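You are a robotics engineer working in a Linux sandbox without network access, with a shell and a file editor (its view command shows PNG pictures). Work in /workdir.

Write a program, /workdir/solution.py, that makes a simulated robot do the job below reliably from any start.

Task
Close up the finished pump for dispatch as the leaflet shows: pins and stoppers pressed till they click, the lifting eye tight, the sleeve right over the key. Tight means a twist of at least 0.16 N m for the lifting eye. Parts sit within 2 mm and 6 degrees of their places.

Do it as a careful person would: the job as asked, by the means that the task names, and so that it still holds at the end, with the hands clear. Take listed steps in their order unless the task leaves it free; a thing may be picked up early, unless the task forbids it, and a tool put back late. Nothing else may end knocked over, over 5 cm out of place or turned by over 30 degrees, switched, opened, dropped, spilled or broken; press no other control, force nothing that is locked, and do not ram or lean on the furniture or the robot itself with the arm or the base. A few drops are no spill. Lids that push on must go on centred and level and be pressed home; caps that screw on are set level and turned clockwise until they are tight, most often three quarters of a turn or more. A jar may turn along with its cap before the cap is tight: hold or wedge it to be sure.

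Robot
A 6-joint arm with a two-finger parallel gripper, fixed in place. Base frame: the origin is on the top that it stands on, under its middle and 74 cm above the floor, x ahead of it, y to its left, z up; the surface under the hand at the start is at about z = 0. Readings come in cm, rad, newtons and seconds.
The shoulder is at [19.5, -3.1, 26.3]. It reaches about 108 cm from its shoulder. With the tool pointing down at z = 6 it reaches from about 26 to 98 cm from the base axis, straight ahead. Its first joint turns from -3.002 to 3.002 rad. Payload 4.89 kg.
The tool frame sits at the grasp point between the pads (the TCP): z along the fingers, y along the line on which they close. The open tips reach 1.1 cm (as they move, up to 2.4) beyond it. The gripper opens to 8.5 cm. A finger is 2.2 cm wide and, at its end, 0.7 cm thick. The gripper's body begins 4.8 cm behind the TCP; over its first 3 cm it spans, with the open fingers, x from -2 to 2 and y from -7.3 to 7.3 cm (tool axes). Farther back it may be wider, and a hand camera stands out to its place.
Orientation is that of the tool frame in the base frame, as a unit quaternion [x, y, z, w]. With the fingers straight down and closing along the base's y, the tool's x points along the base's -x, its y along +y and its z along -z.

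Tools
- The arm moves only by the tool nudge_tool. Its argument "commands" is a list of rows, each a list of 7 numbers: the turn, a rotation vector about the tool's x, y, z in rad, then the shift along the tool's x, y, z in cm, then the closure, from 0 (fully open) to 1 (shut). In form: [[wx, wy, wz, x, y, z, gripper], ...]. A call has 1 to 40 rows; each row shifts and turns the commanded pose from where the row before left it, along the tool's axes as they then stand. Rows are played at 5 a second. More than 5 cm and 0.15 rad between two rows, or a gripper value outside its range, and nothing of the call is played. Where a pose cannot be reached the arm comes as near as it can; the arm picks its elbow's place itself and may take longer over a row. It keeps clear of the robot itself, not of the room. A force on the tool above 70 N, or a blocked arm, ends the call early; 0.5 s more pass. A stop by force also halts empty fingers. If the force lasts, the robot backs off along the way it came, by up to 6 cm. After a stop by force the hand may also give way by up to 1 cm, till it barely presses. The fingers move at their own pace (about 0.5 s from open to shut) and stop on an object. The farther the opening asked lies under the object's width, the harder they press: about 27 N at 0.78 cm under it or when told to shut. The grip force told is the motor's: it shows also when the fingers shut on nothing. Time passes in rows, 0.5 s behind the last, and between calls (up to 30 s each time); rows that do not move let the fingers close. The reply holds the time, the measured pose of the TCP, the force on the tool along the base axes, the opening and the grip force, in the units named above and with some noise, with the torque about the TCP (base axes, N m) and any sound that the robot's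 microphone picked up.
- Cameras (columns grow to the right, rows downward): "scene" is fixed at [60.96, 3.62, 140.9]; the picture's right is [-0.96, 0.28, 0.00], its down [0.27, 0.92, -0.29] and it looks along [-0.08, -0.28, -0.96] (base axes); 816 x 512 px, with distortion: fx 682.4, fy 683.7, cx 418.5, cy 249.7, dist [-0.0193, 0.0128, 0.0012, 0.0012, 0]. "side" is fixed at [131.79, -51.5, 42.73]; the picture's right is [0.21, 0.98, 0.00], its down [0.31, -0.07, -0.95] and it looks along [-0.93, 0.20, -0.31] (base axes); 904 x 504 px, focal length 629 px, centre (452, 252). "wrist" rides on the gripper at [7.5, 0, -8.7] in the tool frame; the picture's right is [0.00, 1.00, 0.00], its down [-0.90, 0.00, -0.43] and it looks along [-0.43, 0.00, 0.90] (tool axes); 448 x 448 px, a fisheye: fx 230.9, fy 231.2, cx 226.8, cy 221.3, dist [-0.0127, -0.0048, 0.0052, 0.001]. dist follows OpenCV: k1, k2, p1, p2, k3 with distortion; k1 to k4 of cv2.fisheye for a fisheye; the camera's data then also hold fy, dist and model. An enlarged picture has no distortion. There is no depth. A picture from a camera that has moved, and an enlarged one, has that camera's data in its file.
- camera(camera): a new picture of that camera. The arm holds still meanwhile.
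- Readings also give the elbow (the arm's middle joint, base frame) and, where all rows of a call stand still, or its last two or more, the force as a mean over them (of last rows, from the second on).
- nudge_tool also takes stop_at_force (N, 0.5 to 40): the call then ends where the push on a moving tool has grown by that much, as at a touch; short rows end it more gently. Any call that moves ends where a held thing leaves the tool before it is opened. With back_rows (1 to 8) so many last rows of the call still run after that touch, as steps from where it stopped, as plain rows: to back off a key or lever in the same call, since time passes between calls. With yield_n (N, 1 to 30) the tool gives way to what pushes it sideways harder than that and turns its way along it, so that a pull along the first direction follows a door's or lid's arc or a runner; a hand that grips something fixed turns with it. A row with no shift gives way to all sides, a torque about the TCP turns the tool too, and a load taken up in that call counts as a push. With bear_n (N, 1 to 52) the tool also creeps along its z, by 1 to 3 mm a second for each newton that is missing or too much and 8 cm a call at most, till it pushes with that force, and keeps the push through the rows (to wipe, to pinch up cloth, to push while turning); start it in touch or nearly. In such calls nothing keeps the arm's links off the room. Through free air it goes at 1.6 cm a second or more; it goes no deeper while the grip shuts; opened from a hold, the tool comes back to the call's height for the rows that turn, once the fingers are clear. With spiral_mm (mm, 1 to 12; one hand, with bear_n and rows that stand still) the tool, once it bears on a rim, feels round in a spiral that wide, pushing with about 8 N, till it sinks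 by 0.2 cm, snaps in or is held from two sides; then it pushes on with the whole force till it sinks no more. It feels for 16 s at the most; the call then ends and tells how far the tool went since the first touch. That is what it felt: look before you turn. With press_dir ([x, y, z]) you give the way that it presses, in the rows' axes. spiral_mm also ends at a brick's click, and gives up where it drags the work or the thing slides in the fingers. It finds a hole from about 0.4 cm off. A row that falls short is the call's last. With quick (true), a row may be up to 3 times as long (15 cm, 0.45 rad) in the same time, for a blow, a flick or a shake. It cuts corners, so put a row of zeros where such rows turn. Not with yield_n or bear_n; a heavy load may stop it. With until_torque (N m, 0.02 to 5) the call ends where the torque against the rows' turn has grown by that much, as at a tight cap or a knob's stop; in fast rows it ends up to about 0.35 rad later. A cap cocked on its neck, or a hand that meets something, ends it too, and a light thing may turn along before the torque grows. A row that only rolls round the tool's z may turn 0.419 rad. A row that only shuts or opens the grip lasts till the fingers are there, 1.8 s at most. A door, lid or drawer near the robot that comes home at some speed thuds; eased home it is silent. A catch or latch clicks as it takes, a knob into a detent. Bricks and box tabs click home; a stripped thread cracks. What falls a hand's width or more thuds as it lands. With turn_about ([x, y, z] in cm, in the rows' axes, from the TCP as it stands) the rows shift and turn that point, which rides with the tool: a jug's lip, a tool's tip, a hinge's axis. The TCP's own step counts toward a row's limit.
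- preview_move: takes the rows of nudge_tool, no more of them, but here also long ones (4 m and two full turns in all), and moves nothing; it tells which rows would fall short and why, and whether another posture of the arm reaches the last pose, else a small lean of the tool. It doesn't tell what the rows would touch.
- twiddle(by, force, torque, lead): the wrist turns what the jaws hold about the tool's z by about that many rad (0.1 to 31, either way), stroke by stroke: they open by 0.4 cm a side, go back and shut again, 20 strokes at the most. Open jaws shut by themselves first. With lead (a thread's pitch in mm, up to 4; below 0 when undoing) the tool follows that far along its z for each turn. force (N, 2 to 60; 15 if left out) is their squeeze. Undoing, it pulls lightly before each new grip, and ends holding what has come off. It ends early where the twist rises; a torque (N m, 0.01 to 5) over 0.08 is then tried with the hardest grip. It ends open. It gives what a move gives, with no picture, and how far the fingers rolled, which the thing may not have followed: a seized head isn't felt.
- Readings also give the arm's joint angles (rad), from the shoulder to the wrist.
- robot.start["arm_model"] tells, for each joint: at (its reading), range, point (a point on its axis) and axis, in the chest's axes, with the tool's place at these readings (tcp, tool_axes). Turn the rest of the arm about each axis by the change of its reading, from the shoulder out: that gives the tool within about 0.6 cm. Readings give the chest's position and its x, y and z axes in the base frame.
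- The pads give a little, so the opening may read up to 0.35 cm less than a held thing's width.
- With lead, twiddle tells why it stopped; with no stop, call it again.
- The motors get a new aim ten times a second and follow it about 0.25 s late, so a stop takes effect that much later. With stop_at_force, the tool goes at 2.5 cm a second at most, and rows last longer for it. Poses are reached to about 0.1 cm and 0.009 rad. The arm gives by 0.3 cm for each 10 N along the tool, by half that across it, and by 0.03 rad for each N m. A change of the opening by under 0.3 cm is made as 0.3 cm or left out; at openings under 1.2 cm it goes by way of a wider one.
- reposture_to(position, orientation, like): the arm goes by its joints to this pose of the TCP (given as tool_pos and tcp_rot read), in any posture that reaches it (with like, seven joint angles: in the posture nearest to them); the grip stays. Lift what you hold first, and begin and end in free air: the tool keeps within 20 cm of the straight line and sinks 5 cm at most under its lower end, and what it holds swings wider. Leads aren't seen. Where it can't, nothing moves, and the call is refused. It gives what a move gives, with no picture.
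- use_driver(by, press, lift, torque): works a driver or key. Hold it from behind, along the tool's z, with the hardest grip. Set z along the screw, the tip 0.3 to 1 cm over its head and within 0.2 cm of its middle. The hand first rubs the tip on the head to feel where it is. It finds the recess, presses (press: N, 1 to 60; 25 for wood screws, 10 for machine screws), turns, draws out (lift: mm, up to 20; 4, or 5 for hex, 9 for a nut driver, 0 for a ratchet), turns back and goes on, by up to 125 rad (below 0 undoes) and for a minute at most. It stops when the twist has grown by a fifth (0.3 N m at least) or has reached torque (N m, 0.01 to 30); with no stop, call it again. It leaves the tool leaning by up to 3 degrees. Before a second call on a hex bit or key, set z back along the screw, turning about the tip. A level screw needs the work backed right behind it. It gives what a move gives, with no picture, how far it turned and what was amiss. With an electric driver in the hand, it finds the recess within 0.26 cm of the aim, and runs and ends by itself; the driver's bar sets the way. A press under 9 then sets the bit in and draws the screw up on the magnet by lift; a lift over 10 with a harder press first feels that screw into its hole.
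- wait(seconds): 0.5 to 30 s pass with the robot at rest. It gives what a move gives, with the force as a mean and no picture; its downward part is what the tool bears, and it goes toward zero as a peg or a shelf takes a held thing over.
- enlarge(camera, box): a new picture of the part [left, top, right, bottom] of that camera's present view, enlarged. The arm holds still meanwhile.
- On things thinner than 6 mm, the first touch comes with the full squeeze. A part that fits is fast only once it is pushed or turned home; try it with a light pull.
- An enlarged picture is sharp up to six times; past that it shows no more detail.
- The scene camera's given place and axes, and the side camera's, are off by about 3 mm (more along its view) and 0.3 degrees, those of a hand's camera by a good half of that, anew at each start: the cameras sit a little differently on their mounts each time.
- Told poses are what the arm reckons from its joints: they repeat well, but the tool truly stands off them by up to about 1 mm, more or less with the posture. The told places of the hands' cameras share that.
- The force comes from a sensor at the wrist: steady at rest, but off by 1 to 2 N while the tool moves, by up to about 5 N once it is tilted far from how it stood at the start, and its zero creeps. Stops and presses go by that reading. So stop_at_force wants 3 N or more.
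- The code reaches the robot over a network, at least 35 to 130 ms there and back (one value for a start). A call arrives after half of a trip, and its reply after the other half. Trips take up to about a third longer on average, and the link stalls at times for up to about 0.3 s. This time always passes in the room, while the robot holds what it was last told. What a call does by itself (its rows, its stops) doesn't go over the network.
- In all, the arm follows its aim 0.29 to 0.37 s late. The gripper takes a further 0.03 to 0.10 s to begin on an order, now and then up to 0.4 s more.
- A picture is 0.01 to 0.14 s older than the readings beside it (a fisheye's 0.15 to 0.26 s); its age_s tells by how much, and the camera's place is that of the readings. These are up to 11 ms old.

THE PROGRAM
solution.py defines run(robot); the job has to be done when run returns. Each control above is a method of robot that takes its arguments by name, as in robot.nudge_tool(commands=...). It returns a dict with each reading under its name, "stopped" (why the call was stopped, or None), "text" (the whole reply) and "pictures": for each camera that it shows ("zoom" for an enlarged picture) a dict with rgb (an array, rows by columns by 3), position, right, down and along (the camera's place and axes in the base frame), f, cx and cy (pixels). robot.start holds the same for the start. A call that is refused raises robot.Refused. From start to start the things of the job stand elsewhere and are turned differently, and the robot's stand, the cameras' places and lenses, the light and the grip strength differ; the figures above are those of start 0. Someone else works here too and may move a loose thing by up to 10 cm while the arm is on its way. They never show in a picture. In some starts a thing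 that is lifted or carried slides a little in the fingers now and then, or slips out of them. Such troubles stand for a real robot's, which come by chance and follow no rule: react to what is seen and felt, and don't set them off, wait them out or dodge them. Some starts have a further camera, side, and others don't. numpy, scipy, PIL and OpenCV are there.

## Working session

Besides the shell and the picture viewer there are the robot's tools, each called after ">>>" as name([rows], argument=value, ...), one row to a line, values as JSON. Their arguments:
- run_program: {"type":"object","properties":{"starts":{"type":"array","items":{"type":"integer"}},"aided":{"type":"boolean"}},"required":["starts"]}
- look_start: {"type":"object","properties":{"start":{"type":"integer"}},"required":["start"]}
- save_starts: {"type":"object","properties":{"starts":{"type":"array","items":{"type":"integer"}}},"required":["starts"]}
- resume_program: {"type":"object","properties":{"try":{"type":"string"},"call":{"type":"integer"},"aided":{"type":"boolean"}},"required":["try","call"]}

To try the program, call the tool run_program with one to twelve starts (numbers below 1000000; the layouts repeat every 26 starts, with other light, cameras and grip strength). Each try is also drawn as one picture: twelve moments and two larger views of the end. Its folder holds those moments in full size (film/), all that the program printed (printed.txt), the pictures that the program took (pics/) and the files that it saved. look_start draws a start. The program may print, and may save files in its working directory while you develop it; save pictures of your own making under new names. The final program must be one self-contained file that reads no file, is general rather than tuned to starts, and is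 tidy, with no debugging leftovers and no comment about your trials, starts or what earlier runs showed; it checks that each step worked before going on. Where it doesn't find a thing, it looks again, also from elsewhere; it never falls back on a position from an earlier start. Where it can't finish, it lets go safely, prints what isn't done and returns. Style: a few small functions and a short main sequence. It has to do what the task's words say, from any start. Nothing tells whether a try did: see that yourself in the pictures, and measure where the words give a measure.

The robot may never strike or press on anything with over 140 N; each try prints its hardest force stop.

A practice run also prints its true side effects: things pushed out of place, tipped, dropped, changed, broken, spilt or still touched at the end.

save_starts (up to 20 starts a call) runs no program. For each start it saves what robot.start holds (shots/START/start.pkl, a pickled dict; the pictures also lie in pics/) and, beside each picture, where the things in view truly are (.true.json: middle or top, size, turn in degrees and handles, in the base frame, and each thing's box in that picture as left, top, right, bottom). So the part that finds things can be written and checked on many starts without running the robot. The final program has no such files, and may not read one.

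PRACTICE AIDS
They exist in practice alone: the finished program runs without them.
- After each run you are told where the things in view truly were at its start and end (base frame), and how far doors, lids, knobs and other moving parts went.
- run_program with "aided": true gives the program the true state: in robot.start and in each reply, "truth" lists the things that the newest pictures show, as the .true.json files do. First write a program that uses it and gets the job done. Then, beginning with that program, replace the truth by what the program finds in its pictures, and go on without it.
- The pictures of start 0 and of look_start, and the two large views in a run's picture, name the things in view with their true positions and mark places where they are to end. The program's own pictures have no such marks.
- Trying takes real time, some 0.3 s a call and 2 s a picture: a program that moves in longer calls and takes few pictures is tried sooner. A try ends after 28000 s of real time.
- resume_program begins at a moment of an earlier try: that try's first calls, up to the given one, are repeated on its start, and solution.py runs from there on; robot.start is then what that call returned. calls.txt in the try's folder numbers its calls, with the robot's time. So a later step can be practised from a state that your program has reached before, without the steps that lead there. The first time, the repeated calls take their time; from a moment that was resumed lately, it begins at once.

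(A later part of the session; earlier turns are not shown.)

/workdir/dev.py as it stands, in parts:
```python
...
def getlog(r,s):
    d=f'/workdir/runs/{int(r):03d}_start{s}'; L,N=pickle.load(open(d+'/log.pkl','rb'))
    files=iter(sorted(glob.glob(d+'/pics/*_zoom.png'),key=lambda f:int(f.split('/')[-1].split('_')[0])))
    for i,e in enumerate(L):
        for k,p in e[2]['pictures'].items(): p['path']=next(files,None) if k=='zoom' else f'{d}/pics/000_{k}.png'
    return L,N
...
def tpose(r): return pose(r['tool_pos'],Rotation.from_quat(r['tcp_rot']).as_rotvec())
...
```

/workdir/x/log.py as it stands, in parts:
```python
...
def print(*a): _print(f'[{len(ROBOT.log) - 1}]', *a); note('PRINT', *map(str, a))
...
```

```bash
cd /workdir && cat src/c_vision.py
```

```text
# ---------------------------------------------------------------- fitting outlines to pictures

def blurred(numbers, blur):
    real, imag = (cv2.GaussianBlur(np.float32(p), (0, 0), blur) for p in (numbers.real, numbers.imag))
    return real + 1j * imag


class Picture:
    """An undistorted picture and its camera's pose (x to the right, y down, z ahead)."""

    def __init__(self, shot, camera_pose, screens=()):
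        self.pose, self.focal, self.middle = camera_pose, shot['f'], np.array([shot['cx'], shot['cy']])
        self.rgb = shot['rgb'].astype(np.float32)
        self.smooth, self.size = cv2.GaussianBlur(self.rgb, (0, 0), 0.8), np.array(self.rgb.shape[1::-1])
        self.screens = list(screens)                  # parts of the robot that hide things
        self.fields = {}

    @property
    def eye(self):
        return self.pose[:3, 3]

    def project(self, points):
        local = (points - self.eye) @ self.pose[:3, :3]
        return self.middle + self.focal * local[..., :2] / local[..., 2:].clip(1e-3)

    def shows(self, points, border=3):
        pixels = self.project(points)
        return ((pixels > border) & (pixels < self.size - border)).all(-1)

    def place_of(self, pixels, height):
        """The points at this height that these pixels show."""
        rays = np.c_[(pixels - self.middle) / self.focal, np.ones(len(pixels))] @ self.pose[:3, :3].T
        return self.eye + rays * (height - self.eye[2]) / rays[:, 2:].clip(None, -1e-3)

    def pixels_per_cm(self, place):
        return self.focal / max((place - self.eye) @ self.pose[:3, 2], 1)

    def scale(self, height=1):
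        """Pixels to the cm for what the picture's middle shows at this height."""
        return self.pixels_per_cm(self.place_of(self.size[None] / 2, height)[0])

    def colour(self, points):
        """The logarithms of red, green and blue that are typical of these points."""
        column, row = self.project(points).clip(0, self.size - 1).astype(int).T
        return np.median(np.log(self.smooth[row, column] + 10), 0)

    def hidden(self, points, things):
        """Which points lie behind the things or behind the robot's own parts."""
        steps = np.r_[0.1 * 1.45 ** np.arange(8), np.arange(2, 24, 0.7)]
        rays = points[:, None] + unit(self.eye - points)[:, None] * steps[:, None]
        return distances([*things, *self.screens], rays, 0).min(1) < -0.02

    def edge_field(self, blur):
        """For each pixel the edge's direction as a doubled angle, near length 1 where it is clear."""
        blur = 0.8 * 1.2 ** max(0, round(math.log(blur / 0.8, 1.2)))
        if blur not in self.fields:
            smooth = cv2.GaussianBlur(np.log(self.rgb + 20), (0, 0), blur)
            slope = cv2.Sobel(smooth, -1, 1, 0) + 1j * cv2.Sobel(smooth, -1, 0, 1)
            doubled = blurred((slope ** 2).sum(2), 0.6 * blur) * (blur / 8) ** 2
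            faint = max(0.012 ** 2, 4 * np.median(abs(doubled[::4, ::4])))
            self.fields[blur] = np.pad((doubled / (abs(doubled) + faint))[1:-1, 1:-1], 1)
        return self.fields[blur]


def outline(things, picture, screens=(), most=1000):
    """The visible bits of the things' outlines, each as two points close together."""
    bits = []
    for thing in things:
        marks = thing.shape.marks[::1 + len(thing.shape.marks) // most]
        points, along = apply(thing.pose, marks[:, :3]), marks[:, 3:6] @ thing.pose[:3, :3].T
        points += marks[:, 6:] * unit(np.cross(along, picture.eye - points))
        bits.append(np.stack([points - 0.01 * along, points + 0.01 * along], 1))
    bits = np.concatenate(bits)
    return bits[~picture.hidden(bits.mean(1), [*things, *screens])]


def shown(bits, picture):
    return bits[picture.shows(bits[:, 0])]


def normals_of(pixel_pairs):
    """Each bit's normal in the picture, and how much it counts, foreshortened as it is."""
    along = pixel_pairs[:, 1] - pixel_pairs[:, 0]
    lengths = norm(along, axis=1)
    return unit(along[:, ::-1] * (-1, 1)), lengths / lengths.max(initial=1e-9)


def agreement(bits, picture, edges, offsets=np.zeros((1, 3))):
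    """How well the outline, moved by each offset, follows the edges, taking its weakest direction."""
    normals, weights = normals_of(picture.project(bits))
    pixels = picture.project(bits[:, 0] + offsets[:, None]).clip(0, picture.size - 1).astype(int)
    follows = (edges[pixels[..., 1], pixels[..., 0]] * (normals @ (1, -1j)) ** 2).real
    shares = weights[:, None] * (0.05 + (normals @ spins(12)[:6, :2, 0].T) ** 2)
    return (follows @ shares / (shares.sum(0) + 1)).min(1)


def placed(thing, picture, offsets, blur, screens=()):
    """The thing, moved by the offset with which it follows the picture's edges best: (match, thing)."""
    edges = picture.edge_field(blur * picture.pixels_per_cm(thing.centre))
    scores = agreement(outline([thing], picture, screens, 200), picture, edges, offsets)
    return scores.max(), thing.at(pose(offsets[scores.argmax()]) @ thing.pose)


def surest(sightings):
    return max(sightings, key=lambda sighting: sighting[0])


def distinct(sightings):
    """The things of these (match, thing), the surest first, leaving out repeats."""
    things = []
    for _, thing in sorted(sightings, key=lambda sighting: -sighting[0]):
        if all(norm(thing.centre - other.centre) > thing.shape.radius for other in things if other.name == thing.name):
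            things.append(thing)
    return things


def search(guesses, picture, offsets, blur, screens=()):
    """Of these alike things, each moved by any of the offsets, the one that fits best."""
    return surest(placed(guess, picture, offsets, blur, screens) for guess in guesses)[1]


def nearest_edges(picture, pixel_pairs, reach):
    """For each bit of outline the clearest edge within reach pixels: place, normal and weight."""
    middles, (normals, weights) = pixel_pairs.mean(1), normals_of(pixel_pairs)
    steps = np.arange(-reach - 1, reach + 1.01, 0.5)
    path = (middles[:, None] + steps[:, None] * normals[:, None] - 0.5).astype(np.float32)
    colours = cv2.remap(picture.smooth, path, None, cv2.INTER_LINEAR, borderMode=cv2.BORDER_REPLICATE)
    slope = norm(colours[:, 2:] - colours[:, :-2], axis=2)
    left, here, right, steps = slope[:, :-2], slope[:, 1:-1], slope[:, 2:], steps[2:-2]
    peaks = (here >= left) * (here >= right) * here
    best = np.arange(len(peaks)), (peaks * np.exp(-0.7 * (steps / reach) ** 2)).argmax(1)
    between = (left - right)[best] / (2 * (left - 2 * here + right)[best] - 1e-6)
    offsets = steps[best[1]] + 0.5 * between.clip(-1, 1)
    return middles + offsets[:, None] * normals, normals, weights * ((peaks[best] - 2) / 8).clip(0, 1)


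def align(things, pictures, pivot, slack, reach, screens=()):
    """The motion that fits the things, as one body, to the pictures, from up to reach away.

    slack holds the likely errors: shift and turn in the pivot's axes.
    """
    basis = np.diag(slack)[np.array(slack) > 0]
    views = [(p, shown(outline(things, p, screens), p)) for p in pictures]
    views = [(p, bits) for p, bits in views if len(bits) > 5]

    def motion(amounts):
        return pivot @ pose(*np.split(amounts @ basis, 2)) @ inv(pivot)

    def drawn(amounts):
        return [picture.project(apply(motion(amounts), bits)) for picture, bits in views]

    amounts = np.zeros(len(basis))
    first = reach * pictures[0].pixels_per_cm(pivot[:3, 3])
    for pixels in np.geomspace(max(first, 2), 2, 6) if views else ():
        found = [nearest_edges(p, pairs, pixels) for (p, _), pairs in zip(views, drawn(amounts))]
        places, normals, weights = map(np.concatenate, zip(*found))
        weights *= min(1, 12 * len(views) / (weights.sum() + 1e-9))        # their errors go together
        trials = amounts + np.vstack([0 * amounts, 0.01 * np.eye(len(basis))])
        misses = np.array([((np.concatenate(drawn(t)).mean(1) - places) * normals).sum(1) for t in trials])
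        slopes, change = (misses[1:] - misses[0]) / 0.01, 0 * amounts
        for sharpness in range(2, 10):
            left = (misses[0] + change @ slopes) / max(0.7, pixels / sharpness)
            weighted = slopes * weights / (1 + left ** 2) ** 2
            change = -np.linalg.solve(weighted @ slopes.T + np.eye(len(basis)),
                                      weighted @ misses[0] + amounts)
        amounts = amounts + change
    return motion(amounts)


def match(thing, picture, screens=()):
    """How surely the picture shows the thing just where it is taken to be: 0 to 1."""
    blur = 0.4 * thing.shape.grain * picture.pixels_per_cm(thing.centre)
    bits, unscreened = (shown(outline([thing], picture, hiding), picture) for hiding in (screens, ()))
    seen = min(1, 1.6 * len(bits) / (len(unscreened) + 1))
    return seen * agreement(bits, picture, picture.edge_field(blur))[0]


def refined(thing, picture, pivot, slack, reach, screens=()):
    """The thing, aligned with the picture: (match, thing)."""
    thing = thing.at(align([thing], [picture], pivot, slack, reach, screens) @ thing.pose)
    return match(thing, picture, screens), thing


def agreed(thing, pictures, pivot, slack, reach, screens):
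    """The thing, aligned with all the pictures at once: (mean match, thing).

    Each picture may show it a little off, since the arm is not exactly where it reckons to be.
    """
    thing = thing.at(align([thing], pictures, pivot, slack, reach, screens) @ thing.pose)
    fits = [refined(thing, picture, pivot, [0.1, 0.1, 0.1, 0, 0, 0], 0.25, screens) for picture in pictures]
    return np.mean([score for score, _ in fits]), thing


def best_of(guesses, picture, reach, screens=()):
    """The best of these guesses, slid and turned on its support to fit the picture: (match, thing)."""
    fits, grain = [], guesses[0].shape.grain
    for blur in (grain, 0.4 * grain):
        thing = search(guesses, picture, grid(reach, 2 * blur), blur, screens)
        slack = [3 * grain, 3 * grain, 0.01, 0, 0, 0.15]
        fits.append(refined(thing, picture, pose(thing.centre), slack, 3 * blur, screens))
        guesses, reach = [fits[0][1]], 4 * grain
        if fits[0][0] < 0.15:
            break
    return surest(fits)


# ---------------------------------------------------------------- where to try an outline

def tinted(hue, spread):
    """A cue for this hue (0 is red, blue a quarter turn on), against the bench's grey."""
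    def cue(picture, scale):
        logs = np.log(cv2.blur(picture.rgb, (3, 3)) + 10)
        red, green, blue = np.moveaxis(logs - np.percentile(logs[::4, ::4], 70, axis=(0, 1)), 2, 0)
        tint = red - green + 1j * (blue - green)
        return (abs(tint) > 0.3) & (abs(np.angle(tint * np.exp(-1j * hue))) < spread)
    return cue


def speck(sign, contrast, level):
    """A cue for what is narrow, and lighter (sign 1) or darker (-1) than the bench round it."""
    def cue(picture, scale):
        logs = np.log(cv2.GaussianBlur(sign * (sign * picture.rgb).min(2), (0, 0), 0.1 * scale) + 10)
        logs = sign * (logs - np.percentile(logs[::4, ::4], 60))
        disc = cv2.getStructuringElement(cv2.MORPH_ELLIPSE, (int(1.2 * scale) * 2 + 1,) * 2)
        return (cv2.morphologyEx(logs, cv2.MORPH_TOPHAT, disc) > contrast) & (logs > level)
    return cue


RED, ORANGE, YELLOW, BLUE = tinted(0, 0.35), tinted(-0.72, 0.3), tinted(-1.4, 0.35), tinted(2, 0.5)
PALE, DARK = speck(1, 0.08, -0.2), speck(-1, 0.25, 0.2)


def shiny(picture, scale):
    return PALE(picture, scale) | DARK(picture, scale)


def blue_areas(picture):
    return cv2.morphologyEx(np.uint8(BLUE(picture, 1)), cv2.MORPH_CLOSE, np.ones((7, 7)))


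def blue_islet(picture, scale):
    """A cue for small blue areas that lie wholly in the picture, as no part of a bin does."""
    _, labels, boxes, _ = cv2.connectedComponentsWithStats(blue_areas(picture))
    within = ((boxes[:, :2] > 0) & (boxes[:, :2] + boxes[:, 2:4] < picture.size)).all(1)
    return (within & (boxes[:, 4] < 300 * scale ** 2))[labels]


def detailed(picture, scale):
    """A cue for where edges of several directions lie close together."""
    edges = picture.edge_field(1)
    return 2 * (cv2.GaussianBlur(abs(edges), (0, 0), 4) - abs(blurred(edges, 4)))


def spots(picture, shape, cue, height):
    """Places where the cue suggests a thing of this shape's size, the likeliest first."""
    scale = picture.scale(height)
    shrink = max(1, shape.radius * scale / 10)
    signs = cv2.resize(np.float32(cue(picture, scale)), None, fx=1 / shrink, fy=1 / shrink,
                       interpolation=cv2.INTER_AREA)
    signs, pixels = cv2.GaussianBlur(signs, (0, 0), 4), []
    while signs.max() > 0.2:
        pixels.append(cv2.minMaxLoc(signs)[3])
        cv2.circle(signs, pixels[-1], 9, 0, -1)
    return picture.place_of((np.reshape(pixels, (-1, 2)) + 0.5) * shrink, height)
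```

>>> run_program(starts=[128,129,130,131,132,133,134,135,136,137,138,139])

```text
start 128: the program ran to its end; ended at 1348 s after 522 calls; force stops 0; side effects: none; picture: runs/036_start128/film.png
truly, at the start (base frame, cm): large port seal middle [37.4, 24.8, 1.7], turned 45.0 degrees; large port cover middle [13.0, 18.5, 1.5], turned 30.0 degrees; small port seal middle [42.0, 29.3, 1.7], turned 45.0 degrees; small port cover middle [15.1, 41.4, 1.5], turned 140.0 degrees; shaft key middle [45.5, 32.8, 1.9], turned 45.0 degrees; shaft sleeve middle [6.5, 28.9, 2.5], turned 166.0 degrees; push pin middle [51.3, 42.3, 0.7], turned -53.0 degrees; push pin middle [48.3, 59.1, 0.7], turned -131.0 degrees; push pin middle [65.0, 49.0, 0.7], turned -39.0 degrees; push pin middle [49.4, 53.4, 0.7], turned -93.0 degrees; push pin middle [56.8, 65.7, 0.7], turned 162.0 degrees; push pin middle [54.3, 61.9, 0.7], turned -144.0 degrees; dust stopper middle [45.5, 65.2, 1.1], turned -135.0 degrees; dust stopper middle [48.9, 71.8, 1.1], turned -141.0 degrees; lifting eye middle [67.3, 64.5, 0.9], turned 131.0 degrees; finished pump middle [31.5, 39.2, 6.6], turned 45.0 degrees
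truly, at the end (base frame, cm): large port seal middle [36.5, 44.4, 12.9], turned 83.0 degrees; large port cover middle [36.6, 44.3, 13.9], turned 45.0 degrees; small port seal middle [28.1, 35.9, 12.9], turned 99.0 degrees; small port cover middle [28.1, 35.9, 13.9], turned 46.0 degrees; shaft key middle [22.1, 29.9, 7.8], turned 46.0 degrees; shaft sleeve middle [22.2, 30.0, 6.1], turned 45.0 degrees; push pin middle [30.1, 33.8, 13.5], turned -31.0 degrees; push pin middle [32.8, 45.5, 13.5], turned 44.0 degrees; push pin middle [37.8, 40.6, 13.5], turned -30.0 degrees; push pin middle [26.0, 37.9, 13.5], turned 60.0 degrees; push pin middle [35.4, 48.1, 13.5], turned 9.0 degrees; push pin middle [40.3, 43.1, 13.5], turned -15.0 degrees; dust stopper middle [42.6, 47.4, 13.4], turned -105.0 degrees; dust stopper middle [39.6, 50.3, 13.4], turned -172.0 degrees; lifting eye middle [32.0, 39.8, 14.7], turned -108.0 degrees
[522] The pump is closed up.
calls 523 cpu 244

start 129: the program ran to its end; ended at 1365 s after 541 calls; force stops 0; side effects: none; picture: runs/036_start129/film.png
truly, at the start (base frame, cm): large port seal middle [44.0, 41.4, 1.7], turned 44.0 degrees; large port cover middle [19.9, 33.0, 1.5], turned 142.0 degrees; small port seal middle [48.7, 45.8, 1.7], turned 44.0 degrees; small port cover middle [28.8, 21.8, 1.5], turned -40.0 degrees; shaft key middle [52.3, 49.2, 1.9], turned 44.0 degrees; shaft sleeve middle [12.5, 44.1, 2.5], turned -90.0 degrees; push pin middle [63.7, 54.5, 0.7], turned 166.0 degrees; push pin middle [69.2, 76.0, 0.7], turned -111.0 degrees; push pin middle [64.8, 78.7, 0.7], turned 110.0 degrees; push pin middle [48.9, 69.5, 0.7], turned -27.0 degrees; push pin middle [53.1, 66.9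, 0.7], turned 154.0 degrees; push pin middle [59.4, 72.0, 0.7], turned 65.0 degrees; dust stopper middle [44.0, 76.8, 1.1], turned -109.0 degrees; dust stopper middle [54.9, 79.0, 1.1], turned -45.0 degrees; lifting eye middle [66.3, 83.5, 0.9], turned -155.0 degrees; leaflet middle [8.9, 71.8, 13.3], turned 54.0 degrees
truly, at the end (base frame, cm): large port seal middle [40.1, 54.9, 12.9], turned 15.0 degrees; large port cover middle [40.1, 55.0, 13.9], turned 45.0 degrees; small port seal middle [31.7, 46.5, 12.9], turned 101.0 degrees; small port cover middle [31.6, 46.5, 13.9], turned 45.0 degrees; shaft key middle [25.7, 40.6, 7.8], turned 45.0 degrees; shaft sleeve middle [25.7, 40.6, 6.1], turned 44.0 degrees; push pin middle [41.3, 51.2, 13.5], turned -29.0 degrees; push pin middle [33.7, 44.4, 13.5], turned -55.0 degrees; push pin middle [29.6, 48.5, 13.5], turned 55.0 degrees; push pin middle [38.9, 58.7, 13.5], turned -1.0 degrees; push pin middle [36.4, 56.1, 13.5], turned 106.0 degrees; push pin middle [43.9, 53.7, 13.5], turned -31.0 degrees; dust stopper middle [46.1, 58.0, 13.4], turned -78.0 degrees; dust stopper middle [43.1, 60.9, 13.4], turned -59.0 degrees; lifting eye middle [35.6, 50.4, 14.7], turned -106.0 degrees; low stacking crate middle [-28.3, 43.8, 5.5], turned 46.0 degrees
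[541] The pump is closed up.
calls 542 cpu 247

start 130: the program ran to its end; ended at 1414 s after 565 calls; force stops 0; side effects: none; picture: runs/036_start130/film.png
truly, at the start (base frame, cm): large port seal middle [59.2, -38.2, 1.7], turned 134.0 degrees; large port cover middle [59.0, -59.5, 1.5], turned -29.0 degrees; small port seal middle [54.8, -33.6, 1.7], turned 134.0 degrees; small port cover middle [70.4, -52.3, 1.5], turned -124.0 degrees; shaft key middle [51.4, -30.0, 1.9], turned 134.0 degrees; shaft sleeve middle [69.7, -63.5, 2.5], turned 92.0 degrees; push pin middle [33.2, -15.5, 1.9], turned 120.0 degrees; push pin middle [44.4, -22.5, 0.7], turned 177.0 degrees; push pin middle [29.3, -9.0, 1.9], turned 120.0 degrees; push pin middle [30.3, -25.6, 0.7], turned -105.0 degrees; push pin middle [24.1, -24.1, 0.7], turned -118.0 degrees; push pin middle [25.9, -11.0, 1.9], turned 120.0 degrees; dust stopper middle [20.9, -42.5, 1.1], turned 18.0 degrees; dust stopper middle [28.0, -29.0, 1.1], turned -142.0 degrees; lifting eye middle [21.8, -1.8, 0.9], turned 16.0 degrees; leaflet middle [23.4, -65.5, 13.3], turned 139.0 degrees
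truly, at the end (base frame, cm): large port seal middle [37.0, -37.7, 12.9], turned 144.0 degrees; large port cover middle [37.0, -37.7, 13.9], turned -45.0 degrees; small port seal middle [45.5, -46.2, 12.9], turned -4.0 degrees; small port cover middle [45.4, -46.2, 13.9], turned -45.0 degrees; shaft key middle [51.4, -52.1, 7.8], turned 135.0 degrees; shaft sleeve middle [51.3, -52.0, 6.1], turned 135.0 degrees; push pin middle [40.7, -36.5, 13.5], turned 91.0 degrees; push pin middle [33.2, -38.9, 13.5], turned -119.0 degrees; push pin middle [35.8, -41.4, 13.5], turned 74.0 degrees; push pin middle [43.4, -48.2, 13.5], turned -136.0 degrees; push pin middle [47.5, -44.1, 13.5], turned 91.0 degrees; push pin middle [38.2, -33.9, 13.5], turned 120.0 degrees; dust stopper middle [33.9, -31.7, 13.4], turned 76.0 degrees; dust stopper middle [31.0, -34.7, 13.4], turned 37.0 degrees; lifting eye middle [41.5, -42.2, 14.7], turned -32.0 degrees
[54] large seal: the large seal slipped out of the fingers
[565] The pump is closed up.
calls 566 cpu 249

start 131: the program ran to its end; ended at 2528 s after 901 calls; force stops 0; side effects: none; picture: runs/036_start131/film.png
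truly, at the start (base frame, cm): large port seal middle [54.6, -9.0, 1.7], turned -1.0 degrees; large port cover middle [26.0, -1.3, 1.5], turned -57.0 degrees; small port seal middle [61.0, -9.1, 1.7], turned -1.0 degrees; small port cover middle [44.3, -8.6, 1.5], turned -110.0 degrees; shaft key middle [66.0, -9.2, 1.9], turned -1.0 degrees; shaft sleeve middle [24.3, 16.3, 2.5], turned 79.0 degrees; push pin middle [72.7, -7.7, 0.7], turned 28.0 degrees; push pin middle [76.1, -10.3, 0.7], turned 172.0 degrees; push pin middle [85.3, -9.4, 0.7], turned 105.0 degrees; push pin middle [75.1, 3.3, 0.7], turned -36.0 degrees; push pin middle [72.3, -3.0, 0.7], turned 122.0 degrees; push pin middle [85.4, -2.5, 1.9], turned 0.0 degrees; dust stopper middle [78.9, 8.0, 1.1], turned -51.0 degrees; dust stopper middle [79.2, 14.7, 1.1], turned -8.0 degrees; lifting eye middle [91.0, 4.3, 0.9], turned -157.0 degrees; leaflet middle [52.6, 34.3, 13.3], turned 19.0 degrees
truly, at the end (base frame, cm): large port seal middle [62.2, 5.5, 12.9], turned -150.0 degrees; large port cover middle [62.2, 5.5, 13.9], turned -1.0 degrees; small port seal middle [50.3, 5.5, 12.9], turned 40.0 degrees; small port cover middle [50.2, 5.5, 13.9], turned 0.0 degrees; shaft key middle [41.8, 5.5, 7.8], turned 1.0 degrees; shaft sleeve middle [41.9, 5.5, 6.1], turned 0.0 degrees; push pin middle [64.0, 2.0, 13.5], turned -75.0 degrees; push pin middle [50.2, 2.6, 13.5], turned -85.0 degrees; push pin middle [50.2, 8.4, 13.5], turned -52.0 degrees; push pin middle [64.0, 9.0, 13.5], turned 12.0 degrees; push pin middle [60.4, 9.0, 13.5], turned -1.0 degrees; push pin middle [60.4, 2.0, 13.5], turned 45.0 degrees; dust stopper middle [68.6, 7.6, 13.4], turned -92.0 degrees; dust stopper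 middle [68.6, 3.4, 13.4], turned -64.0 degrees; lifting eye middle [55.8, 5.5, 14.7], turned -170.0 degrees; low stacking crate middle [6.0, 46.0, 5.5], turned 1.0 degrees
[209] pin: the fingers missed the pin
[297] pin: the fingers missed the pin
[330] pin: the arm was stopped: stopped in row 5: the held thing left the tool; the commanded pose is now the measured one
[638] stopper: the arm was stopped: stopped in row 8: the held thing left the tool; the commanded pose is now the measured one
[901] The pump is closed up.
calls 902 cpu 1171

start 132: the program ran to its end; ended at 1403 s after 556 calls; force stops 0; side effects: none; picture: runs/036_start132/film.png
truly, at the start (base frame, cm): large port seal middle [-1.0, 64.2, 1.7], turned -106.0 degrees; large port cover middle [2.4, 86.0, 1.5], turned 165.0 degrees; small port seal middle [-2.7, 58.1, 1.7], turned -106.0 degrees; small port cover middle [-0.1, 74.4, 1.5], turned 165.0 degrees; shaft key middle [-4.1, 53.3, 1.9], turned -106.0 degrees; shaft sleeve middle [13.1, 82.5, 2.5], turned 83.0 degrees; push pin middle [9.4, 36.4, 0.7], turned 138.0 degrees; push pin middle [-1.3, 31.2, 1.9], turned -101.0 degrees; push pin middle [-2.1, 27.5, 1.9], turned -101.0 degrees; push pin middle [14.4, 41.0, 0.7], turned 33.0 degrees; push pin middle [2.6, 30.5, 1.9], turned -101.0 degrees; push pin middle [1.9, 26.7, 1.9], turned -101.0 degrees; dust stopper middle [22.2, 43.4, 1.1], turned -100.0 degrees; dust stopper middle [19.1, 36.6, 1.1], turned -26.0 degrees; lifting eye middle [5.1, 23.7, 0.9], turned -17.0 degrees; finished pump middle [10.5, 60.0, 6.6], turned -90.0 degrees
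truly, at the end (base frame, cm): large port seal middle [10.5, 52.8, 12.9], turned -42.0 degrees; large port cover middle [10.6, 52.8, 13.9], turned -90.0 degrees; small port seal middle [10.6, 64.8, 12.9], turned 131.0 degrees; small port cover middle [10.5, 64.8, 13.9], turned 90.0 degrees; shaft key middle [10.5, 73.2, 7.8], turned -90.0 degrees; shaft sleeve middle [10.5, 73.1, 6.1], turned -89.0 degrees; push pin middle [13.4, 64.8, 13.5], turned 43.0 degrees; push pin middle [7.0, 54.6, 13.5], turned -119.0 degrees; push pin middle [7.0, 51.0, 13.5], turned -89.0 degrees; push pin middle [7.6, 64.8, 13.5], turned -137.0 degrees; push pin middle [14.0, 54.6, 13.5], turned -134.0 degrees; push pin middle [14.0, 51.0, 13.5], turned -134.0 degrees; dust stopper middle [8.4, 46.4, 13.4], turned -130.0 degrees; dust stopper middle [12.6, 46.4, 13.4], turned -42.0 degrees; lifting eye middle [10.5, 59.2, 14.7], turned -62.0 degrees
[380] eye: the eye is not where it was
[556] The pump is closed up.
calls 557 cpu 323

start 133: the program ran to its end; ended at 1459 s after 586 calls; force stops 0; side effects: none; picture: runs/036_start133/film.png
truly, at the start (base frame, cm): large port seal middle [46.4, -9.4, 1.7], turned 9.0 degrees; large port cover middle [31.5, 3.1, 1.5], turned 89.0 degrees; small port seal middle [52.7, -8.3, 1.7], turned 9.0 degrees; small port cover middle [49.8, 17.4, 1.5], turned 71.0 degrees; shaft key middle [57.7, -7.5, 1.9], turned 9.0 degrees; shaft sleeve middle [34.4, -7.8, 2.5], turned 160.0 degrees; push pin middle [72.4, -9.5, 0.7], turned -50.0 degrees; push pin middle [73.8, -3.2, 0.7], turned 56.0 degrees; push pin middle [99.2, -6.9, 0.7], turned 177.0 degrees; push pin middle [87.9, 10.4, 0.7], turned -163.0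 degrees; push pin middle [81.2, 3.8, 0.7], turned 125.0 degrees; push pin middle [90.4, -2.5, 1.9], turned 0.0 degrees; dust stopper middle [78.7, 15.8, 1.1], turned 143.0 degrees; dust stopper middle [83.6, 8.0, 1.1], turned 71.0 degrees; lifting eye middle [97.6, 3.7, 0.9], turned -31.0 degrees; leaflet middle [62.7, 39.0, 13.3], turned 21.0 degrees
truly, at the end (base frame, cm): large port seal middle [67.2, 5.5, 12.9], turned 42.0 degrees; large port cover middle [67.2, 5.5, 13.9], turned 0.0 degrees; small port seal middle [55.2, 5.4, 12.9], turned 40.0 degrees; small port cover middle [55.2, 5.5, 13.9], turned -179.0 degrees; shaft key middle [46.8, 5.5, 7.8], turned 1.0 degrees; shaft sleeve middle [46.9, 5.5, 6.1], turned 0.0 degrees; push pin middle [65.4, 9.0, 13.5], turned 151.0 degrees; push pin middle [69.0, 9.0, 13.5], turned 107.0 degrees; push pin middle [55.2, 8.4, 13.5], turned 24.0 degrees; push pin middle [69.0, 2.0, 13.5], turned -78.0 degrees; push pin middle [55.2, 2.6, 13.5], turned -77.0 degrees; push pin middle [65.4, 2.0, 13.5], turned 44.0 degrees; dust stopper middle [73.6, 3.4, 13.4], turned 55.0 degrees; dust stopper middle [73.6, 7.6, 13.4], turned -14.0 degrees; lifting eye middle [60.8, 5.5, 14.7], turned 28.0 degrees; low stacking crate middle [11.0, 46.0, 5.5], turned 1.0 degrees
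[198] pin: the fingers missed the pin
[345] stopper: the arm was stopped: stopped in row 6: the held thing left the tool; the commanded pose is now the measured one
[586] The pump is closed up.
calls 587 cpu 385

start 134: the program ran to its end; ended at 1593 s after 608 calls; force stops 0; side effects: none; picture: runs/036_start134/film.png
truly, at the start (base frame, cm): large port seal middle [58.8, -41.0, 1.7], turned 124.0 degrees; large port cover middle [66.4, -50.0, 1.5], turned -157.0 degrees; small port seal middle [55.2, -35.7, 1.7], turned 124.0 degrees; small port cover middle [59.6, -67.6, 1.5], turned 47.0 degrees; shaft key middle [52.4, -31.6, 1.9], turned 124.0 degrees; shaft sleeve middle [69.9, -64.8, 2.5], turned -17.0 degrees; push pin middle [28.7, -28.8, 0.7], turned 87.0 degrees; push pin middle [31.7, -15.5, 1.9], turned 135.0 degrees; push pin middle [25.2, -7.1, 0.7], turned 139.0 degrees; push pin middle [31.6, -21.0, 1.9], turned 135.0 degrees; push pin middle [31.7, -26.2, 0.7], turned 42.0 degrees; push pin middle [19.3, -19.8, 0.7], turned 150.0 degrees; dust stopper middle [20.9, -24.0, 1.1], turned -19.0 degrees; dust stopper middle [18.9, -28.2, 1.1], turned -97.0 degrees; lifting eye middle [18.0, -9.7, 0.9], turned -167.0 degrees; leaflet middle [23.2, -60.8, 13.3], turned 132.0 degrees
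truly, at the end (base frame, cm): large port seal middle [37.1, -37.7, 12.9], turned 134.0 degrees; large port cover middle [37.0, -37.7, 13.9], turned 135.0 degrees; small port seal middle [45.4, -46.2, 12.9], turned -5.0 degrees; small port cover middle [45.5, -46.2, 13.9], turned -45.0 degrees; shaft key middle [51.4, -52.1, 7.8], turned 135.0 degrees; shaft sleeve middle [51.4, -52.1, 6.1], turned 135.0 degrees; push pin middle [47.5, -44.1, 13.5], turned -78.0 degrees; push pin middle [35.8, -41.4, 13.5], turned 90.0 degrees; push pin middle [43.4, -48.2, 13.5], turned -103.0 degrees; push pin middle [40.7, -36.5, 13.5], turned 120.0 degrees; push pin middle [33.2, -38.9, 13.5], turned -151.0 degrees; push pin middle [38.2, -33.9, 13.5], turned -46.0 degrees; dust stopper middle [31.0, -34.7, 13.4], turned -19.0 degrees; dust stopper middle [33.9, -31.7, 13.4], turned -80.0 degrees; lifting eye middle [41.5, -42.2, 14.7], turned -143.0 degrees
[216] pin: the fingers missed the pin
[330] pin: the fingers missed the pin
[608] The pump is closed up.
calls 609 cpu 346

start 135: the program ran to its end; ended at 1376 s after 528 calls; force stops 0; side effects: none; picture: runs/036_start135/film.png
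truly, at the start (base frame, cm): large port seal middle [55.0, -18.8, 1.7], turned 0.0 degrees; large port cover middle [22.7, -5.7, 1.5], turned 142.0 degrees; small port seal middle [61.4, -18.8, 1.7], turned 0.0 degrees; small port cover middle [35.4, -19.9, 1.5], turned 77.0 degrees; shaft key middle [66.4, -18.8, 1.9], turned 0.0 degrees; shaft sleeve middle [34.7, -2.8, 2.5], turned 97.0 degrees; push pin middle [75.4, -19.9, 0.7], turned 20.0 degrees; push pin middle [84.6, -17.7, 1.9], turned 3.0 degrees; push pin middle [88.4, -17.5, 1.9], turned 3.0 degrees; push pin middle [80.6, -13.9, 1.9], turned 3.0 degrees; push pin middle [84.9, -4.0, 0.7], turned -168.0 degrees; push pin middle [88.2, -13.5, 1.9], turned 3.0 degrees; dust stopper middle [75.9, 4.3, 1.1], turned 61.0 degrees; dust stopper middle [81.6, 12.5, 1.1], turned 120.0 degrees; lifting eye middle [98.2, -10.9, 0.9], turned 107.0 degrees; finished pump middle [55.0, -4.5, 6.6], turned 0.0 degrees
truly, at the end (base frame, cm): large port seal middle [62.2, -4.5, 12.9], turned -117.0 degrees; large port cover middle [62.2, -4.5, 13.9], turned 180.0 degrees; small port seal middle [50.2, -4.5, 12.9], turned 26.0 degrees; small port cover middle [50.2, -4.5, 13.9], turned 180.0 degrees; shaft key middle [41.8, -4.5, 7.8], turned 1.0 degrees; shaft sleeve middle [41.9, -4.5, 6.1], turned 0.0 degrees; push pin middle [50.2, -1.6, 13.5], turned -7.0 degrees; push pin middle [60.4, -1.0, 13.5], turned -60.0 degrees; push pin middle [64.0, -1.0, 13.5], turned 90.0 degrees; push pin middle [60.4, -8.0, 13.5], turned 135.0 degrees; push pin middle [50.2, -7.4, 13.5], turned -105.0 degrees; push pin middle [64.0, -8.0, 13.5], turned 15.0 degrees; dust stopper middle [68.6, -2.4, 13.4], turned 31.0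 degrees; dust stopper middle [68.6, -6.6, 13.4], turned 164.0 degrees; lifting eye middle [55.8, -4.5, 14.7], turned -167.0 degrees
[225] pin: the fingers missed the pin
[528] The pump is closed up.
calls 529 cpu 224

start 136: the program ran to its end; ended at 1477 s after 579 calls; force stops 0; side effects: none; picture: runs/036_start136/film.png
truly, at the start (base frame, cm): large port seal middle [51.2, -25.1, 1.7], turned 5.0 degrees; large port cover middle [35.5, 5.6, 1.5], turned -48.0 degrees; small port seal middle [57.6, -24.4, 1.7], turned 5.0 degrees; small port cover middle [31.9, -24.8, 1.5], turned -48.0 degrees; shaft key middle [62.6, -24.0, 1.9], turned 5.0 degrees; shaft sleeve middle [35.3, -12.1, 2.5], turned 66.0 degrees; push pin middle [83.7, -26.7, 0.7], turned 123.0 degrees; push pin middle [90.6, -26.0, 0.7], turned 133.0 degrees; push pin middle [90.4, -21.5, 1.9], turned 0.0 degrees; push pin middle [86.6, -17.5, 1.9], turned 47.0 degrees; push pin middle [81.3, -10.4, 0.7], turned -65.0 degrees; push pin middle [84.2, -2.4, 0.7], turned 9.0 degrees; dust stopper middle [90.3, 3.1, 1.1], turned -70.0 degrees; dust stopper middle [84.3, 3.0, 1.1], turned -171.0 degrees; lifting eye middle [100.1, -12.1, 0.9], turned 112.0 degrees; finished pump middle [60.0, -9.5, 6.6], turned 0.0 degrees
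truly, at the end (base frame, cm): large port seal middle [67.2, -9.5, 12.9], turned -4.0 degrees; large port cover middle [67.2, -9.5, 13.9], turned -180.0 degrees; small port seal middle [55.3, -9.5, 12.9], turned 27.0 degrees; small port cover middle [55.2, -9.5, 13.9], turned 0.0 degrees; shaft key middle [46.8, -9.5, 7.8], turned 0.0 degrees; shaft sleeve middle [46.8, -9.5, 6.1], turned -1.0 degrees; push pin middle [69.0, -6.0, 13.5], turned 31.0 degrees; push pin middle [55.2, -12.4, 13.5], turned -45.0 degrees; push pin middle [65.4, -6.0, 13.5], turned 15.0 degrees; push pin middle [65.4, -13.0, 13.5], turned -178.0 degrees; push pin middle [55.2, -6.6, 13.5], turned -4.0 degrees; push pin middle [69.0, -13.0, 13.5], turned 126.0 degrees; dust stopper middle [73.6, -7.4, 13.4], turned -112.0 degrees; dust stopper middle [73.6, -11.6, 13.4], turned -152.0 degrees; lifting eye middle [60.8, -9.5, 14.7], turned -166.0 degrees
[180] pin: the fingers missed the pin
[542] sleeve: the sleeve does not come along
[579] The pump is closed up.
calls 580 cpu 273

start 137: the program ran to its end; ended at 3590 s after 1057 calls; force stops 2, the hardest at 80 N; side effects: none; picture: runs/036_start137/film.png
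truly, at the start (base frame, cm): large port seal middle [46.3, -15.4, 1.7], turned -11.0 degrees; large port cover middle [30.5, -13.1, 1.5], turned 153.0 degrees; small port seal middle [52.6, -16.6, 1.7], turned -11.0 degrees; small port cover middle [55.0, 11.5, 1.5], turned -101.0 degrees; shaft key middle [57.5, -17.6, 1.9], turned -11.0 degrees; shaft sleeve middle [33.4, 6.5, 2.5], turned -98.0 degrees; push pin middle [63.6, -14.1, 0.7], turned 84.0 degrees; push pin middle [80.4, -20.8, 1.9], turned 1.0 degrees; push pin middle [84.2, -20.7, 1.9], turned 1.0 degrees; push pin middle [79.9, -9.9, 0.7], turned 128.0 degrees; push pin middle [69.0, -21.2, 0.7], turned -75.0 degrees; push pin middle [77.5, -0.7, 0.7], turned 131.0 degrees; dust stopper middle [71.4, 5.1, 1.1], turned 33.0 degrees; dust stopper middle [84.3, -0.3, 1.1], turned 3.0 degrees; lifting eye middle [88.0, -18.7, 3.6], turned 91.0 degrees; leaflet middle [49.6, 29.6, 13.3], turned 4.0 degrees
truly, at the end (base frame, cm): large port seal middle [62.2, -4.4, 12.9], turned 42.0 degrees; large port cover middle [62.2, -4.5, 13.9], turned -180.0 degrees; small port seal middle [50.3, -4.5, 12.9], turned 25.0 degrees; small port cover middle [50.2, -4.5, 13.9], turned 179.0 degrees; shaft key middle [56.6, -7.6, 0.5], turned -36.0 degrees; shaft sleeve middle [33.4, 6.5, 2.5], turned -98.0 degrees; push pin middle [50.2, -1.6, 13.5], turned 79.0 degrees; push pin middle [60.4, -8.0, 13.5], turned 60.0 degrees; push pin middle [60.4, -1.0, 13.5], turned -75.0 degrees; push pin middle [64.0, -1.0, 13.5], turned -29.0 degrees; push pin middle [64.0, -8.0, 13.5], turned -75.0 degrees; push pin middle [50.2, -7.4, 13.5], turned -80.0 degrees; dust stopper middle [68.6, -2.4, 13.4], turned 139.0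 degrees; dust stopper middle [68.6, -6.6, 13.4], turned 62.0 degrees; lifting eye middle [55.8, -4.5, 14.7], turned -171.0 degrees; seal rest middle [51.4, -16.4, 0.7], turned -11.0 degrees
[444] key: the arm was stopped: stopped in row 6: the held thing left the tool; the commanded pose is now the measured one
[755] key: there is none in sight
[1057] too many surveys
calls 1058 cpu 1510

start 138: the program ran to its end; ended at 1252 s after 516 calls; force stops 0; side effects: none; picture: runs/036_start138/film.png
truly, at the start (base frame, cm): large port seal middle [31.4, -35.6, 1.7], turned -48.0 degrees; large port cover middle [19.7, -26.2, 1.5], turned 17.0 degrees; small port seal middle [35.6, -40.4, 1.7], turned -48.0 degrees; small port cover middle [37.9, -13.1, 1.5], turned 21.0 degrees; shaft key middle [39.0, -44.1, 1.9], turned -48.0 degrees; shaft sleeve middle [51.0, -19.0, 2.5], turned -164.0 degrees; push pin middle [57.5, -59.6, 1.9], turned -45.0 degrees; push pin middle [60.2, -62.3, 1.9], turned -45.0 degrees; push pin middle [57.7, -67.4, 0.7], turned 136.0 degrees; push pin middle [51.8, -51.9, 0.7], turned -58.0 degrees; push pin middle [47.1, -56.3, 0.7], turned 132.0 degrees; push pin middle [67.2, -46.8, 0.7], turned 72.0 degrees; dust stopper middle [67.3, -33.8, 1.1], turned 50.0 degrees; dust stopper middle [69.5, -41.5, 1.1], turned 69.0 degrees; lifting eye middle [61.2, -72.1, 0.9], turned 9.0 degrees; finished pump middle [49.9, -35.0, 6.6], turned -45.0 degrees
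truly, at the end (base frame, cm): large port seal middle [54.9, -40.0, 12.9], turned -19.0 degrees; large port cover middle [54.9, -40.1, 13.9], turned -45.0 degrees; small port seal middle [46.5, -31.6, 12.9], turned -6.0 degrees; small port cover middle [46.5, -31.6, 13.9], turned -45.0 degrees; shaft key middle [40.5, -25.6, 7.8], turned -44.0 degrees; shaft sleeve middle [40.6, -25.7, 6.1], turned -45.0 degrees; push pin middle [56.2, -36.3, 13.5], turned -45.0 degrees; push pin middle [51.2, -41.3, 13.5], turned -14.0 degrees; push pin middle [58.7, -38.9, 13.5], turned -30.0 degrees; push pin middle [53.8, -43.8, 13.5], turned -136.0 degrees; push pin middle [48.5, -29.5, 13.5], turned 3.0 degrees; push pin middle [44.4, -33.6, 13.5], turned -119.0 degrees; dust stopper middle [58.0, -46.1, 13.4], turned 126.0 degrees; dust stopper middle [61.0, -43.1, 13.4], turned 127.0 degrees; lifting eye middle [50.4, -35.5, 14.7], turned 152.0 degrees; low stacking crate middle [43.8, 28.3, 5.5], turned -44.0 degrees
[51] large seal: the large seal slipped out of the fingers
[516] The pump is closed up.
calls 517 cpu 201

start 139: the program ran to its end; ended at 1273 s after 517 calls; force stops 0; side effects: none; picture: runs/036_start139/film.png
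truly, at the start (base frame, cm): large port seal middle [54.6, -23.8, 1.7], turned -3.0 degrees; large port cover middle [19.7, -16.4, 1.5], turned 103.0 degrees; small port seal middle [61.0, -24.1, 1.7], turned -3.0 degrees; small port cover middle [36.0, -14.2, 1.5], turned 101.0 degrees; shaft key middle [66.0, -24.4, 1.9], turned -3.0 degrees; shaft sleeve middle [45.6, 1.8, 2.5], turned -63.0 degrees; push pin middle [86.6, -21.5, 1.9], turned -6.0 degrees; push pin middle [74.5, -24.7, 0.7], turned 40.0 degrees; push pin middle [97.3, -26.9, 0.7], turned -25.0 degrees; push pin middle [83.0, -3.2, 0.7], turned -67.0 degrees; push pin middle [86.6, -17.5, 1.9], turned 0.0 degrees; push pin middle [90.4, -17.5, 1.9], turned 0.0 degrees; dust stopper middle [90.8, -10.0, 1.1], turned 76.0 degrees; dust stopper middle [89.1, -1.8, 1.1], turned 68.0 degrees; lifting eye middle [99.8, -19.2, 0.9], turned -148.0 degrees; finished pump middle [60.0, -9.5, 6.6], turned 0.0 degrees
truly, at the end (base frame, cm): large port seal middle [67.2, -9.4, 12.9], turned -118.0 degrees; large port cover middle [67.2, -9.5, 13.9], turned 0.0 degrees; small port seal middle [55.2, -9.5, 12.9], turned 24.0 degrees; small port cover middle [55.2, -9.5, 13.9], turned -180.0 degrees; shaft key middle [46.8, -9.5, 7.8], turned 1.0 degrees; shaft sleeve middle [46.9, -9.5, 6.1], turned 0.0 degrees; push pin middle [65.4, -13.0, 13.5], turned 142.0 degrees; push pin middle [69.0, -6.0, 13.5], turned 115.0 degrees; push pin middle [55.2, -6.6, 13.5], turned -33.0 degrees; push pin middle [55.2, -12.4, 13.5], turned -78.0 degrees; push pin middle [65.4, -6.0, 13.5], turned -60.0 degrees; push pin middle [69.0, -13.0, 13.5], turned -90.0 degrees; dust stopper middle [73.6, -7.4, 13.4],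 turned 136.0 degrees; dust stopper middle [73.6, -11.6, 13.4], turned 143.0 degrees; lifting eye middle [60.8, -9.5, 14.7], turned -167.0 degrees
[517] The pump is closed up.
calls 518 cpu 224
```

```bash
cd /workdir && export OPENBLAS_NUM_THREADS=1 && cat n.sh lgv.py && ./n.sh 36 137 430 520 200 | head -60; grep -n -i "force" runs/036_start137/calls.txt | head
```

```text
#!/bin/bash
awk -v a=$3 -v b=$4 '{n=substr($1,2,length($1)-2)+0; if (n>=a && n<=b) print}' runs/$(printf %03d $1)_start$2/notes.txt | grep -v "confirm\|\] rank\|leads\|\] free" | uniq | awk '!(($2=="examine"||$2=="locate") && $1==p && $2==q){print} {p=$1;q=$2}' | cut -c1-${5:-210}
"""lgv.py RUN START FROM TO: raw calls"""
import sys; from dev import *
L,N=getlog(sys.argv[1],sys.argv[2])
for i in range(int(sys.argv[3]),int(sys.argv[4])+1):
    n,kw,r=L[i]
    if n!='nudge_tool': print(i,n); continue
    c=np.array(kw['commands']); print(i,len(c),'sum',c[:,3:6].sum(0).round(2),'cl',round(c[-1,6],2),{k:v for k,v in kw.items() if k!='commands'},r['tool_pos'],r['ft_force'],r['gripper_width'],r['gripper_force'],(r['stopped'] or '')[:70])
[435] examine eye 0.6 0.58 [0.6  0.6  0.26 0.45 0.12 0.3  0.11 0.16] [ 0.02 -0.02  0.  ] [-0.   0.   1.7]
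[435] STATE 13 key 117
[435] PLAN key 0.59 True [ 57.5  -17.43   1.85] width 1 tilts [0. 0.]
[438] hover key 0.92 [-0.07 -0.12 -0.  ]  0.92 1.0
[442] gripped 1.01 37.7 1 [ 0.01  0.06 -0.07] True
[444] HEARD stopped in row 6: the held thing left the tool; the commanded pose is now the measured one
[444] PRINT key: the arm was stopped: stopped in row 6: the held thing left the tool; the commanded pose is now the measured one
[448] keyway 0.4020903
[458] locate key 0.11 [ 48.11 -10.51   1.24] [-0.07 -0.96  0.28]
[462] locate key 0.37 [ 52.54 -16.62   1.41] [-0.71  0.13  0.69]
[466] locate key 0.13 [49.45 -9.09 13.07] [-0.03 -0.93  0.37]
[499] SCAN 33 lacks ['key'] 209
```

```bash
cd /workdir && export OPENBLAS_NUM_THREADS=1 && python - <<'E'
from dev import *
L,N=getlog(36,137)
for i,e in enumerate(L):
    if e[2].get('stopped') and 'stop_at_force' not in e[1] and 'until_torque' not in e[1]:
        print(i,e[2]['stopped'],np.array(e[2]['tool_pos']),e[2]['ft_force'],e[2]['torque'],tpose(e[2])[:3,2], len(e[1].get('commands',[])))
E
```

```text
444 stopped in row 6: the held thing left the tool; the commanded pose is now the measured one [ 50.53 -11.36  17.65] [0.3, 0.6, -0.1] [-0.08, 0.02, 0.01] [ 0.002 -0.    -1.   ] 18
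552 stopped in row 5: the force on the tool passed its limit at 75 N (the readings are from after the stop); the commanded pose is now the measured one [55.25 -6.08 18.74] [-0.6, -1.6, 0.6] [0.07, -0.06, -0.02] [ 0.063 -0.004 -0.998] 11
960 stopped in row 4: the force on the tool passed its limit at 80 N (the readings are from after the stop); the commanded pose is now the measured one [54.45 -3.21 18.48] [-2.4, 7.1, 1.2] [0.16, 0.11, 0.05] [-0.036  0.096 -0.995] 5
```

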